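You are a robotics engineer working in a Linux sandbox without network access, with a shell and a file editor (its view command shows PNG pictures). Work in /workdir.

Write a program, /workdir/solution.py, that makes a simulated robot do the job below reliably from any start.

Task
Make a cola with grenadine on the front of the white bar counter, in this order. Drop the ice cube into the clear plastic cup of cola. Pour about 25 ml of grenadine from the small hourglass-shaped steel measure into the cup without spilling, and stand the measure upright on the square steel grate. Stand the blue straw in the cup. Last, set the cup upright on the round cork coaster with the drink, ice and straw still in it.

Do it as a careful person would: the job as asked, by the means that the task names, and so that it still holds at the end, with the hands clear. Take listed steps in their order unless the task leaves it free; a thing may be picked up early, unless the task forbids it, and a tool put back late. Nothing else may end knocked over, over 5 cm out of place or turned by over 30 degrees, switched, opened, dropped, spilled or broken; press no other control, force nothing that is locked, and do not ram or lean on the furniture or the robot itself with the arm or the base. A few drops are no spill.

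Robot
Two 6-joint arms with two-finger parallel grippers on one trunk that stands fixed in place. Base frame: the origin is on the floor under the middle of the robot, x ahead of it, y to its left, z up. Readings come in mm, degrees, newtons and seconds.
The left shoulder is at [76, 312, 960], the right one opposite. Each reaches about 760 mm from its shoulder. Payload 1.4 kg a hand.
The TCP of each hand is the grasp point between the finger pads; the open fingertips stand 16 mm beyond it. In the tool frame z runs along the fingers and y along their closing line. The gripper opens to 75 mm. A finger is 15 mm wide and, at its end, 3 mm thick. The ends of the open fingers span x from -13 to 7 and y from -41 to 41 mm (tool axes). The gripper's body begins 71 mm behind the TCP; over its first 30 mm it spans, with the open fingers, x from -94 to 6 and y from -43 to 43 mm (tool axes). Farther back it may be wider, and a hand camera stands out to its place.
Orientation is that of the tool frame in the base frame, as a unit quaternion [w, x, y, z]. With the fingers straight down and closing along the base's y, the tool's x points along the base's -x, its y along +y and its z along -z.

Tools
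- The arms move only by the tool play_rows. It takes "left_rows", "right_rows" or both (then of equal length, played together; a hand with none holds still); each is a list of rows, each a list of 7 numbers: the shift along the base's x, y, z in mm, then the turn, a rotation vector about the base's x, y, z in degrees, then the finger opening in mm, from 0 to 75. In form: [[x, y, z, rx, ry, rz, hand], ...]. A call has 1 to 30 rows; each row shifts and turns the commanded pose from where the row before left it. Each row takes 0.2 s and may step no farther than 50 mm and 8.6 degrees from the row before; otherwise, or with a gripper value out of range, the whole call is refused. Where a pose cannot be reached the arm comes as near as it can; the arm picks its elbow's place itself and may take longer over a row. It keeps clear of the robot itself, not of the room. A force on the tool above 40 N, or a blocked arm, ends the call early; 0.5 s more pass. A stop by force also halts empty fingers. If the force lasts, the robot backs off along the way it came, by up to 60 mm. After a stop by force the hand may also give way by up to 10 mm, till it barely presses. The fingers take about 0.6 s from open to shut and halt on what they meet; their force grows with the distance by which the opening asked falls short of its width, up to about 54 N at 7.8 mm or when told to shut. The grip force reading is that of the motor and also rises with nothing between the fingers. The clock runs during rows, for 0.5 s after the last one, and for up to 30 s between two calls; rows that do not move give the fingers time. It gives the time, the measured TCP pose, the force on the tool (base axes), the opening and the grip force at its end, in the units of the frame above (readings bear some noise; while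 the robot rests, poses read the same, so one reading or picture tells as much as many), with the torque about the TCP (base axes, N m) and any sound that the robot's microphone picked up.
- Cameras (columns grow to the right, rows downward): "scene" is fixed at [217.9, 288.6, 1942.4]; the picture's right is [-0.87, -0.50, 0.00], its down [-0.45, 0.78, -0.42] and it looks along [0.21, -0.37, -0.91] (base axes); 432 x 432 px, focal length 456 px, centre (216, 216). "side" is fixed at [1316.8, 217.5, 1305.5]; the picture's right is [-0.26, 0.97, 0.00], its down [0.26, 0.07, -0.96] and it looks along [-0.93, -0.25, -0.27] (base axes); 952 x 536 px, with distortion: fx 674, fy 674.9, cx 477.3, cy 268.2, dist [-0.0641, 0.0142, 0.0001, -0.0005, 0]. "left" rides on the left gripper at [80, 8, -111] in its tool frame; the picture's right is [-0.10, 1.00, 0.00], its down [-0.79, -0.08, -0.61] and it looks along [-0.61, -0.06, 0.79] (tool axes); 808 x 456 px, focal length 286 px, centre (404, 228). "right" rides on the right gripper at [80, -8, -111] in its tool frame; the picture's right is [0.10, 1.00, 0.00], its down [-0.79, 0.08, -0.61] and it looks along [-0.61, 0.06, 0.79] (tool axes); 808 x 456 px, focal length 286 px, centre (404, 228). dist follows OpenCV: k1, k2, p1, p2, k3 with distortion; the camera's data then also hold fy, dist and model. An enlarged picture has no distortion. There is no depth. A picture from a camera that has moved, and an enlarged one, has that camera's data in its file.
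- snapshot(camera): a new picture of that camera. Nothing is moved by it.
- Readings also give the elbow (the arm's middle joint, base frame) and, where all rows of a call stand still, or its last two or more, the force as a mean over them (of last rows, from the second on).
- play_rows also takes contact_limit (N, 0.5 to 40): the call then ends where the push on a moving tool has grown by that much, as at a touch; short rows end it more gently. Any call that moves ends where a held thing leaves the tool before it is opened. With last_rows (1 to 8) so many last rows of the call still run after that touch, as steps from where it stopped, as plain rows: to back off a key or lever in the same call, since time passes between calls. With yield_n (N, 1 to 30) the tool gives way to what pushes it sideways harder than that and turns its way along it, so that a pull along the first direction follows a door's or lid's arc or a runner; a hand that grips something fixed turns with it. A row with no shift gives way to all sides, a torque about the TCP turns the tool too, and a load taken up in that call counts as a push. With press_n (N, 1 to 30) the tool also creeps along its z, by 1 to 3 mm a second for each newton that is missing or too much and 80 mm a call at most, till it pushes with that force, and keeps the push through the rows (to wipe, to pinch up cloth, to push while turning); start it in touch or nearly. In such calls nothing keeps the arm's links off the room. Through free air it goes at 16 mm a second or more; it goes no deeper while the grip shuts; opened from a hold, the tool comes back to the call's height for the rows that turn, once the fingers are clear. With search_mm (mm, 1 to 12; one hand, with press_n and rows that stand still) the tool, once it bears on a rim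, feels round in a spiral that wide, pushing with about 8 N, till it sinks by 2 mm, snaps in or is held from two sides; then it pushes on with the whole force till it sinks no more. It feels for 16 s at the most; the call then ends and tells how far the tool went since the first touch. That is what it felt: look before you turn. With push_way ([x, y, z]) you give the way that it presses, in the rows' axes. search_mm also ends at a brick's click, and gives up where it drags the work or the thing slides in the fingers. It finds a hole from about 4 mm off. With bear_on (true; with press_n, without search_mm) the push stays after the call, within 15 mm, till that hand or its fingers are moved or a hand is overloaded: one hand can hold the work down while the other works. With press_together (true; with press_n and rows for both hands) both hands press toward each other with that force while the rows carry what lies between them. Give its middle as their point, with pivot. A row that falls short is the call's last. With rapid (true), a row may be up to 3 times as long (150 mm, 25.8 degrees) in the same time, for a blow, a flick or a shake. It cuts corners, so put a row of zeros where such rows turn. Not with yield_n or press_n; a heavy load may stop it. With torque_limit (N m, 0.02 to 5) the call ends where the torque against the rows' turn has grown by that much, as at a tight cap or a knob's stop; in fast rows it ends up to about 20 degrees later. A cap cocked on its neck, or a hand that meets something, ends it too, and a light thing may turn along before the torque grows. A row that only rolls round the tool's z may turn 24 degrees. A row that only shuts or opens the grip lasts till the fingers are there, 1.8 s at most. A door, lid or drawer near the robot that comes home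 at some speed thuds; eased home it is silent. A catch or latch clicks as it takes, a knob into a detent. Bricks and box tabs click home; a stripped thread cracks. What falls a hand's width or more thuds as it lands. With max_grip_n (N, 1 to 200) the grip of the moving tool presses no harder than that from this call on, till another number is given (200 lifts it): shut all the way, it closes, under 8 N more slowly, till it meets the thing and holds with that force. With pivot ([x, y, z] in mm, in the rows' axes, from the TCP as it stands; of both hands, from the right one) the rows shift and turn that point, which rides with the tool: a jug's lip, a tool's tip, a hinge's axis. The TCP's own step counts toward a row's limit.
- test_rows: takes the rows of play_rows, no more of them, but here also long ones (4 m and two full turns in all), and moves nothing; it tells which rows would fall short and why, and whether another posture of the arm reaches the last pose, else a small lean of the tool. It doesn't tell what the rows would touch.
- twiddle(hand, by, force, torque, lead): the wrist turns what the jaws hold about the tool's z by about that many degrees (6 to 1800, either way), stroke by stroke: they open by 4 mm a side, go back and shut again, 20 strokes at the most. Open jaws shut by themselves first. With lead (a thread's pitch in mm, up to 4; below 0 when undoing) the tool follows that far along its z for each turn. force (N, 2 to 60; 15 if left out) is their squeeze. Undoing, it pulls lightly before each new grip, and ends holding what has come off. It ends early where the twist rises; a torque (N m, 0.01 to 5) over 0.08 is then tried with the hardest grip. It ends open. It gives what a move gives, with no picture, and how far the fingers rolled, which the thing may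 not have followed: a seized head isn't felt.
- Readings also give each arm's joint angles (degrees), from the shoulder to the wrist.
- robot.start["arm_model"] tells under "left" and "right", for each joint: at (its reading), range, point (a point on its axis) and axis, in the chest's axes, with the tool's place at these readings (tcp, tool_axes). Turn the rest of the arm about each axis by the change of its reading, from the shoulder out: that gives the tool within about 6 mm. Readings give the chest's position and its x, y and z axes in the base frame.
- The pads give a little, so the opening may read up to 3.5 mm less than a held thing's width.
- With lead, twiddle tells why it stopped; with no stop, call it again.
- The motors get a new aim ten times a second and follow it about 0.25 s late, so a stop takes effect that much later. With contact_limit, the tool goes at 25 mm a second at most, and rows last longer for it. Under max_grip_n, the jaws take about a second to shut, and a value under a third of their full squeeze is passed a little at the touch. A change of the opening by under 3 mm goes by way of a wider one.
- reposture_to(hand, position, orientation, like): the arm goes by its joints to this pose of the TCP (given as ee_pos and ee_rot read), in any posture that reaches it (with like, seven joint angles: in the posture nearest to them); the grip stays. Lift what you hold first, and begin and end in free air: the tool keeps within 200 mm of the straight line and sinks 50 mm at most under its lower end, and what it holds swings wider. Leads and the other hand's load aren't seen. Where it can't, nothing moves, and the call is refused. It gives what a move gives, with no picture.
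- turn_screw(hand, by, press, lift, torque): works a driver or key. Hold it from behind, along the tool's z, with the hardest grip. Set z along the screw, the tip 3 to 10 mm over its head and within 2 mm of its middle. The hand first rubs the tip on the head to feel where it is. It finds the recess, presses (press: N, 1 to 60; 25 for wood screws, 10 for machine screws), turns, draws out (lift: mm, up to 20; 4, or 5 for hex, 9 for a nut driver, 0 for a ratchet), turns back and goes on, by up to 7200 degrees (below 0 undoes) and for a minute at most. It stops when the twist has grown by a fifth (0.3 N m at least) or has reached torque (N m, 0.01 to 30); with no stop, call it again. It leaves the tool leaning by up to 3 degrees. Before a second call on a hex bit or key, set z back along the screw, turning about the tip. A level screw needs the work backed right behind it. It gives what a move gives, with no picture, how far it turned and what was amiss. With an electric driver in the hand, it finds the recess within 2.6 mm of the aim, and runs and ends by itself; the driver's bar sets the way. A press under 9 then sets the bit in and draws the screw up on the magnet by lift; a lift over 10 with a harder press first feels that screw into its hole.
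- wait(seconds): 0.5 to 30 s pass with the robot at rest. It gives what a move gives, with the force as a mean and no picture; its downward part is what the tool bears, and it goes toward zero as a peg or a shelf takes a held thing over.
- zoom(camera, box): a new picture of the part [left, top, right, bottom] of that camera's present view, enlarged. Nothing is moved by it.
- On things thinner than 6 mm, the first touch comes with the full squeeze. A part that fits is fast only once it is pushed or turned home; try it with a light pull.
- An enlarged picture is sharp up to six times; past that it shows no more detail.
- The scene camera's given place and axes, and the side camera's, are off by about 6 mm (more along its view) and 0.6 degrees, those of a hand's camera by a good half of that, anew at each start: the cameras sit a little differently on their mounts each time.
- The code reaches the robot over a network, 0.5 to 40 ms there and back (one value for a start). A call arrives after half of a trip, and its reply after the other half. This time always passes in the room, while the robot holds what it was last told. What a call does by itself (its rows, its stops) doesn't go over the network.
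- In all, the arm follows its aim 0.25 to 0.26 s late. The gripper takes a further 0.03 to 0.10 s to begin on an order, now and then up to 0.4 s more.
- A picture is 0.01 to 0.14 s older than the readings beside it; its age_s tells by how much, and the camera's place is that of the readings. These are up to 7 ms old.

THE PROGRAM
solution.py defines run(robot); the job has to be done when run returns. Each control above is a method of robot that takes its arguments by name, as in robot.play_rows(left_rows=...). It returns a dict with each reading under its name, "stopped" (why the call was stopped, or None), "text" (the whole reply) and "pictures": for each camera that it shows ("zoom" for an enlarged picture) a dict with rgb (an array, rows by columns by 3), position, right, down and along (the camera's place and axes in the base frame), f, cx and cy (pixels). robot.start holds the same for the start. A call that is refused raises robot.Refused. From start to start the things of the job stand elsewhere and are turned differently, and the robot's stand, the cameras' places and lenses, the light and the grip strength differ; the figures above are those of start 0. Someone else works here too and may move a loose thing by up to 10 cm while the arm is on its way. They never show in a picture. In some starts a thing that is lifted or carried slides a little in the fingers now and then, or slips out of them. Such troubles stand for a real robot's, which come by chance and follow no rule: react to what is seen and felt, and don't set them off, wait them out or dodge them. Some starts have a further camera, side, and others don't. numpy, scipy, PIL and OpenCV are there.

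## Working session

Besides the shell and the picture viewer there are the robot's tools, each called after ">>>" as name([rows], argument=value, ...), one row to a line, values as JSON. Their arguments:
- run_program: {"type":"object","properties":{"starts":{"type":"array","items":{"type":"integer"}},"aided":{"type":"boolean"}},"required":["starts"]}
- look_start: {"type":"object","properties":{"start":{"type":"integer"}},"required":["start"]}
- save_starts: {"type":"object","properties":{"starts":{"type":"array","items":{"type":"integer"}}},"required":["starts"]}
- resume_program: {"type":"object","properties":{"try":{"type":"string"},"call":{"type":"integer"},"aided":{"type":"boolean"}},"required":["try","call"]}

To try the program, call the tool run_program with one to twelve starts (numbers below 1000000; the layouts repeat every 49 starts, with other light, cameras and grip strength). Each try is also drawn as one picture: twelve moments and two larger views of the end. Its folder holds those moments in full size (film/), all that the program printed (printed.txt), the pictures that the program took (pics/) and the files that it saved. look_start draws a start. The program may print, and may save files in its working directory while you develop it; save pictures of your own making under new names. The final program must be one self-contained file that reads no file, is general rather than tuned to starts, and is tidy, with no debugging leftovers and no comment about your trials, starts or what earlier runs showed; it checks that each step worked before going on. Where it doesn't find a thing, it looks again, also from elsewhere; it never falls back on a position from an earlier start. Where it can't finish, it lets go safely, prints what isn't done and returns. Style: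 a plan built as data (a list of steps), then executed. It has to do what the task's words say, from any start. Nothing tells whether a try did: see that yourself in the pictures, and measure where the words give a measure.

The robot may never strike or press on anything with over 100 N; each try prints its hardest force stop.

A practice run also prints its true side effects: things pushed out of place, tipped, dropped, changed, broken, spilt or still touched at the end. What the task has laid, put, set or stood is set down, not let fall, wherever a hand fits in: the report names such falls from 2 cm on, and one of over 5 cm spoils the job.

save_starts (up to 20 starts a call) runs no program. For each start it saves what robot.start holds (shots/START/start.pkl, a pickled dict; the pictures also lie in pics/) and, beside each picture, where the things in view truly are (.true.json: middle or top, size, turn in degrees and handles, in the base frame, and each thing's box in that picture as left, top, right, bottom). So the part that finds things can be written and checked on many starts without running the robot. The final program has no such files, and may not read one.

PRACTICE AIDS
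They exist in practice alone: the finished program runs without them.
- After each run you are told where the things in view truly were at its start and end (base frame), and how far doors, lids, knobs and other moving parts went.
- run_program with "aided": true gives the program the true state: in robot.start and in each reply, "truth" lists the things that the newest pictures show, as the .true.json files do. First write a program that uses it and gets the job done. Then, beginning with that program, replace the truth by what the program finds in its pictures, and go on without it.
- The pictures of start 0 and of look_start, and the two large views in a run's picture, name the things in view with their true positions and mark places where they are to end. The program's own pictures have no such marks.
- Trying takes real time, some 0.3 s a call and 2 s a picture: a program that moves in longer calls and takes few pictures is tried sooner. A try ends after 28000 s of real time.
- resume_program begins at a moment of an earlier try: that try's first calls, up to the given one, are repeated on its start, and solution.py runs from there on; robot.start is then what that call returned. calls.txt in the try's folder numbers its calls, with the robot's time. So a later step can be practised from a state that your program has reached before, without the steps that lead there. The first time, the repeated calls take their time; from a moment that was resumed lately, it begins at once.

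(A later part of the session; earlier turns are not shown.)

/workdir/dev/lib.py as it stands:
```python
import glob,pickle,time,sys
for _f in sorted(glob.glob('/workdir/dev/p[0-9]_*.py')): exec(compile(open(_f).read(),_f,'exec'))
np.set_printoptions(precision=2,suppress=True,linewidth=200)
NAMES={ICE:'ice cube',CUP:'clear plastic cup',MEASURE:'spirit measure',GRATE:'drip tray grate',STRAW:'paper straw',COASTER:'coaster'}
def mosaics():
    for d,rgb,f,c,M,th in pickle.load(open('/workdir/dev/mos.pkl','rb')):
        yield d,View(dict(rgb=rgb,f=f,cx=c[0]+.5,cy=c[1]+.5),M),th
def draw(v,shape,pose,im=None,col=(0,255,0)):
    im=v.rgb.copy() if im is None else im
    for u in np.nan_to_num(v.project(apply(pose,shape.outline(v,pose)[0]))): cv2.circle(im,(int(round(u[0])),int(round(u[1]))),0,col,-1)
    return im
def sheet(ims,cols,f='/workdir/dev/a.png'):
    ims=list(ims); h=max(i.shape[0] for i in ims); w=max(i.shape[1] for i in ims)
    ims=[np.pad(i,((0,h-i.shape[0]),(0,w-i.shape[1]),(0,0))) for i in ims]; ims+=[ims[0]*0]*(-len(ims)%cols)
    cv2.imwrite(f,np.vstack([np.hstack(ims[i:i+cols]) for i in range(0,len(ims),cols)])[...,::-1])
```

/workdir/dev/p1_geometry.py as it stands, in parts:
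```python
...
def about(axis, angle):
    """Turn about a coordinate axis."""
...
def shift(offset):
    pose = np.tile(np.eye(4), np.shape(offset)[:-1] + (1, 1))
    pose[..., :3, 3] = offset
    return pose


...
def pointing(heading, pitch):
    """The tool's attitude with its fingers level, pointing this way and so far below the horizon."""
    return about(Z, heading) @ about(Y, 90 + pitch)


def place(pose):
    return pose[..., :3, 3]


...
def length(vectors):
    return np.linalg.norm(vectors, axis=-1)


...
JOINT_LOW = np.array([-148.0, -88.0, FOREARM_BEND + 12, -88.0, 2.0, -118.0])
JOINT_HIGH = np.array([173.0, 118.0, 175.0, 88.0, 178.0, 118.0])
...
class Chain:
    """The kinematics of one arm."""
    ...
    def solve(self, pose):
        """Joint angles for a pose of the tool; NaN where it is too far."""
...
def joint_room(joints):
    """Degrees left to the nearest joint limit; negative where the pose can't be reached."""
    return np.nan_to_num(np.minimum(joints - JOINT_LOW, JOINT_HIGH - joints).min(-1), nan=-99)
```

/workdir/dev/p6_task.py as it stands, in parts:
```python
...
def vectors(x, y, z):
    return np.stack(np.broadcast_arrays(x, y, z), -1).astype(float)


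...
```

View /workdir/dev/a.png

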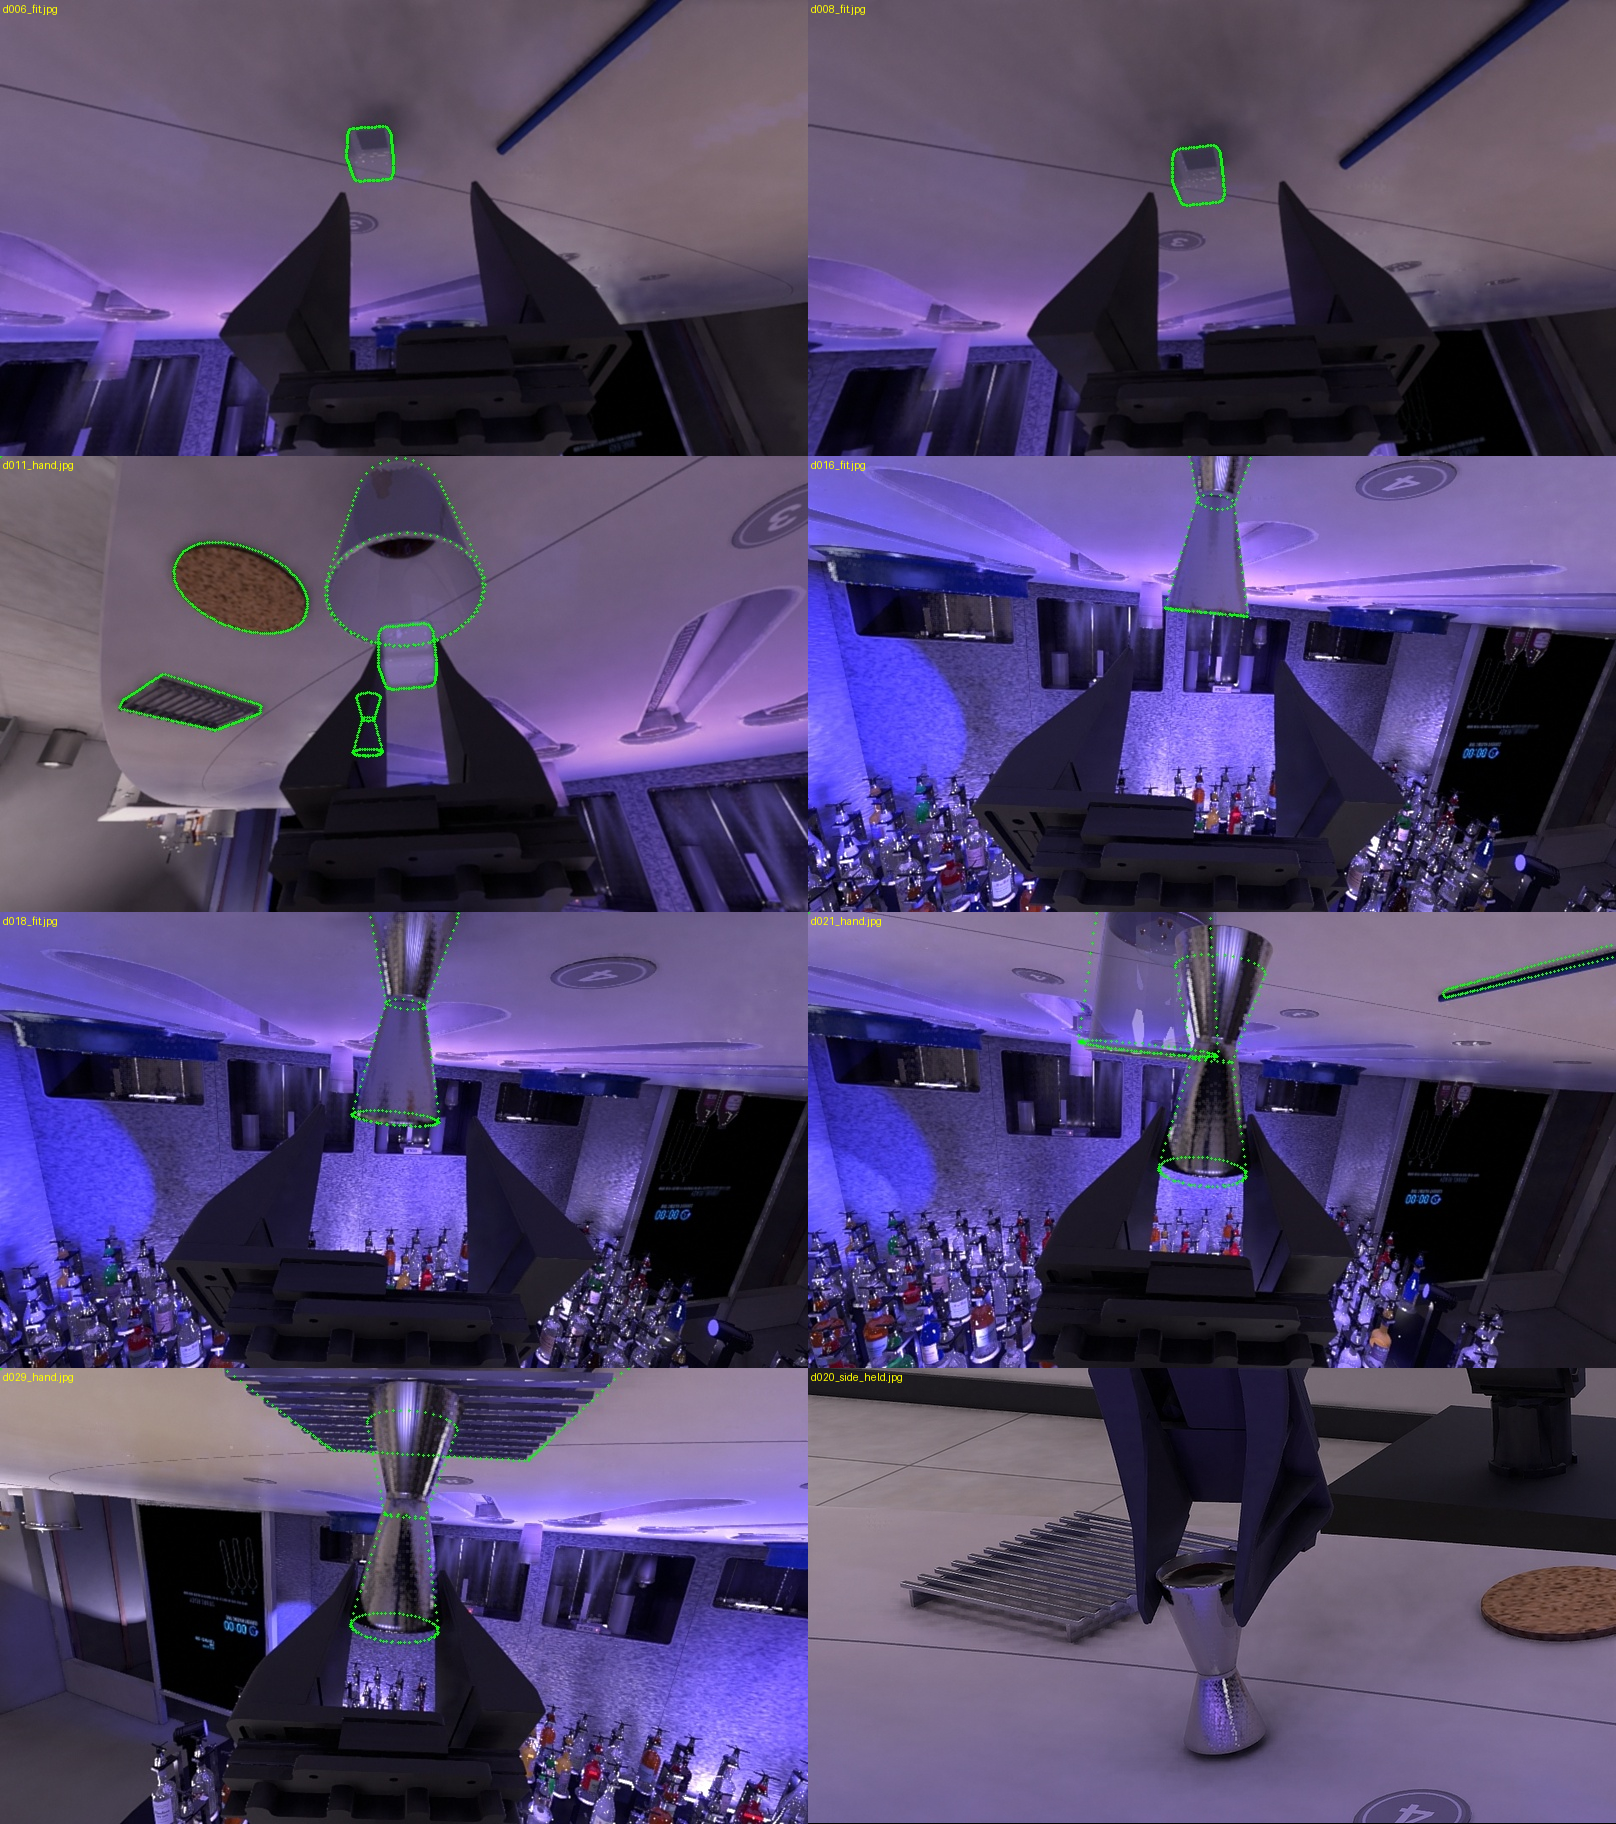

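```bash
cd /workdir/dev; cat > t19.py <<'E'
from lib import *
L=np.load('layouts.npy')
def r(p): return min(length(p[:2]-(60,300)),length(p[:2]-(60,-300)))
def rr(p): return '%3.0f/%3.0f'%(length(p[:2]-(60,300)),length(p[:2]-(60,-300)))
o=np.argsort([-r(l[0]) for l in L])
for i in o[:14]:
    l=L[i]; print(i,'ice',l[0].astype(int),rr(l[0]),'cup',l[1,:2].astype(int),rr(l[1]),'meas',l[2,:2].astype(int),rr(l[2]),'grate',l[3,:2].astype(int),rr(l[3]),'straw',rr(l[4]),'coast',rr(l[5]))
print()
for k,n in ((1,'cup'),(2,'meas'),(3,'grate'),(4,'straw'),(5,'coaster')):
    v=np.array([r(l[k]) for l in L]); o=np.argsort(-v); print(n,[(int(i),int(v[i])) for i in o[:8]],'min',int(v.min()))
for i in (31,41):
    l=L[i]; print(i,'ice',l[0].astype(int),rr(l[0]),'cup',l[1,:2].astype(int),rr(l[1]),'meas',l[2,:2].astype(int),rr(l[2]),'grate',l[3,:2].astype(int),rr(l[3]),'straw',rr(l[4]),'coast',rr(l[5]))
c=Chain('right',(0,0,960))
for z in (912,925,975,1060):
  out=[]
  for p in (0,5,10,15,20,25,30,35,40):
    row=[]
    for roll in (0,90):
      rs=np.arange(600,800,1.); T=shift(vectors(60+rs,-300,z))@pointing(0,p)@about(Z,roll)
      if roll: T=T[:,None]; T=(about(Z,np.arange(-20,21,2.))@(shift(-place(T))@T)); T[...,:3,3]=vectors(60+rs,-300,z)[:,None]
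      ok=joint_room(c.solve(T))>0; ok=ok.reshape(len(rs),-1).any(1); row.append(int(rs[ok].max()) if ok.any() else 0)
    out.append(f'{p}:{row[0]}/{row[1]}')
  print(z,*out)
print(JOINT_LOW,JOINT_HIGH)
st=pickle.load(open('../shots/0/start.pkl','rb')); print([j['range'] for j in st['arm_model']['right']['joints']] if 'joints' in st['arm_model']['right'] else st['arm_model']['right'])
E
python t19.py
```

```text
39 ice [ 756  -11 -158] 762/754 cup [553   7] 573/581 meas [ 643 -158] 741/600 grate [ 661 -502] 1002/634 straw 526/735 coast 726/486
24 ice [744  63  98] 724/774 cup [641 174] 595/750 meas [648 -11] 665/655 grate [ 640 -393] 904/587 straw 520/809 coast 619/531
46 ice [720  53  13] 705/748 cup [563  64] 556/621 meas [ 720 -104] 774/688 grate [ 700 -319] 890/640 straw 520/809 coast 631/527
33 ice [ 753  192 -150] 701/850 cup [554 241] 498/733 meas [620  68] 606/670 grate [ 815 -140] 874/772 straw 534/888 coast 576/542
34 ice [714 330 -76] 655/908 cup [524 298] 464/757 meas [730 250] 672/867 grate [711   5] 715/719 straw 542/989 coast 484/618
16 ice [695 161 125] 650/785 cup [592 124] 560/680 meas [ 714 -299] 887/654 grate [ 544 -396] 848/493 straw 471/739 coast 646/522
36 ice [707 256 -80] 648/853 cup [523  33] 534/570 meas [ 712 -160] 798/667 grate [ 691 -358] 912/634 straw 471/739 coast 665/443
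38 ice [668 -83  63] 719/646 cup [555 -76] 622/543 meas [ 695 -259] 846/636 grate [ 515 -388] 825/463 straw 488/665 coast 680/450
28 ice [641 -23 162] 665/644 cup [440 -22] 498/471 meas [ 610 -236] 768/554 grate [ 482 -383] 803/430 straw 392/598 coast 636/463
19 ice [629  -9 -41] 647/639 cup [498  13] 524/538 meas [ 692 -170] 788/645 grate [ 638 -288] 825/578 straw 471/739 coast 657/535
13 ice [659 107 -80] 629/724 cup [557 -67] 618/549 meas [ 652 -285] 832/592 grate [ 508 -414] 843/462 straw 392/598 coast 590/379
45 ice [632  53  46] 623/672 cup [568 -84] 637/552 meas [ 452 -345] 755/395 grate [ 589 -421] 894/543 straw 392/598 coast 581/361
48 ice [631  59 -90] 620/674 cup [553  32] 561/594 meas [ 708 -196] 816/656 grate [ 614 -375] 873/559 straw 520/809 coast 672/540
18 ice [675 363  67] 618/904 cup [473 327] 414/751 meas [589  50] 585/634 grate [ 658 -121] 731/624 straw 407/854 coast 463/558

cup [(1, 625), (11, 621), (31, 607), (43, 603), (7, 598), (24, 594), (26, 590), (23, 588)] min 413
meas [(30, 695), (41, 690), (46, 688), (34, 671), (36, 666), (48, 656), (24, 655), (16, 654)] min 394
grate [(33, 771), (34, 714), (46, 640), (39, 634), (36, 633), (18, 624), (8, 593), (24, 587)] min 375
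straw [(34, 542), (33, 533), (41, 533), (39, 526), (24, 520), (46, 520), (48, 520), (38, 487)] min 367
coaster [(20, 566), (1, 547), (15, 546), (41, 546), (33, 541), (48, 540), (19, 534), (47, 531)] min 305
31 ice [408 206  -2] 360/614 cup [640 118] 608/715 meas [ 642 -161] 742/598 grate [ 493 -301] 741/433 straw 377/765 coast 485/456
41 ice [ 612  350 -112] 554/853 cup [531 218] 478/700 meas [708  62] 690/742 grate [ 621 -249] 785/563 straw 534/888 coast 546/590
912 0:773/777 5:768/777 10:761/775 15:750/771 20:738/763 25:724/754 30:707/742 35:689/728 40:669/712
925 0:773/778 5:768/778 10:759/775 15:749/770 20:736/762 25:721/752 30:704/740 35:685/725 40:665/709
975 0:770/779 5:762/777 10:752/772 15:739/765 20:725/755 25:708/743 30:689/729 35:669/712 40:647/694
1060 0:753/769 5:741/764 10:727/755 15:711/744 20:692/731 25:672/715 30:649/697 35:625/677 40:600/655
[-148.    -88.     25.76  -88.      2.   -118.  ] [173. 118. 175.  88. 178. 118.]
{'at': [-15.38, 7.29, 0.0, 118.99, 53.26, 89.79, -16.09], 'range': [[-148.0, 173.0], [-88.0, 118.0], [0.0, 0.0], [2.0, 175.0], [-88.0, 88.0], [2.0, 178.0], [-118.0, 118.0]], 'point': [[60.0, -300.0, -40.9], [79.3, -305.3, 0.0], [79.3, -305.3, 0.0], [111.6, -314.2, 261.9], [336.2, -376.0, 165.2], [374.9, -386.6, 91.6], [337.1, -376.1, 56.0]], 'axis': [[0.0, 0.0, 1.0], [0.2653, 0.9642, 0.0], [0.0, 0.0, 0.0], [0.2653, 0.9642, 0.0], [0.2653, 0.9642, 0.0], [-0.9642, 0.2652, -0.008], [0.0087, 0.0014, -1.0]], 'slides': [False, False, False, False, False, False, False], 'tcp': [294.3, -376.5, -75.4], 'tool_axes': [[-0.9999, -0.0124, -0.0087], [-0.0124, 0.9999, 0.0013], [0.0087, 0.0014, -1.0]]}
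```

```bash
cd /workdir/dev; cat > t20.py <<'E'
from lib import *
K=pickle.load(open('../runs/010_start0/keep.pkl','rb'))
k=[k for k in K if k['tag']=='hand'][-1]; c=Chain('right',(0,0,960)); print(c.solve(k['tool']),place(k['tool']))
print(c.solve(shift((0,0,-30))@k['tool']))
E
python t20.py; grep -n "reply" ../runs/010_start0/printed.txt | grep -v "it has an f" | cut -c1-300; grep -n "test_rows" e*.py harness.py | head
```

```text
[-17.18 -12.22 134.05  -6.51  92.29   1.26] [ 442.61 -424.23  997.25]
[-17.18  -9.31 139.12 -14.49  92.29   1.26]
85:[235]   reply right hand out of reach, approached as far as the arm can row 1 (row 1: the arm can't take that pose from this posture; short by 0.0 mm and 4.0 degrees)
```

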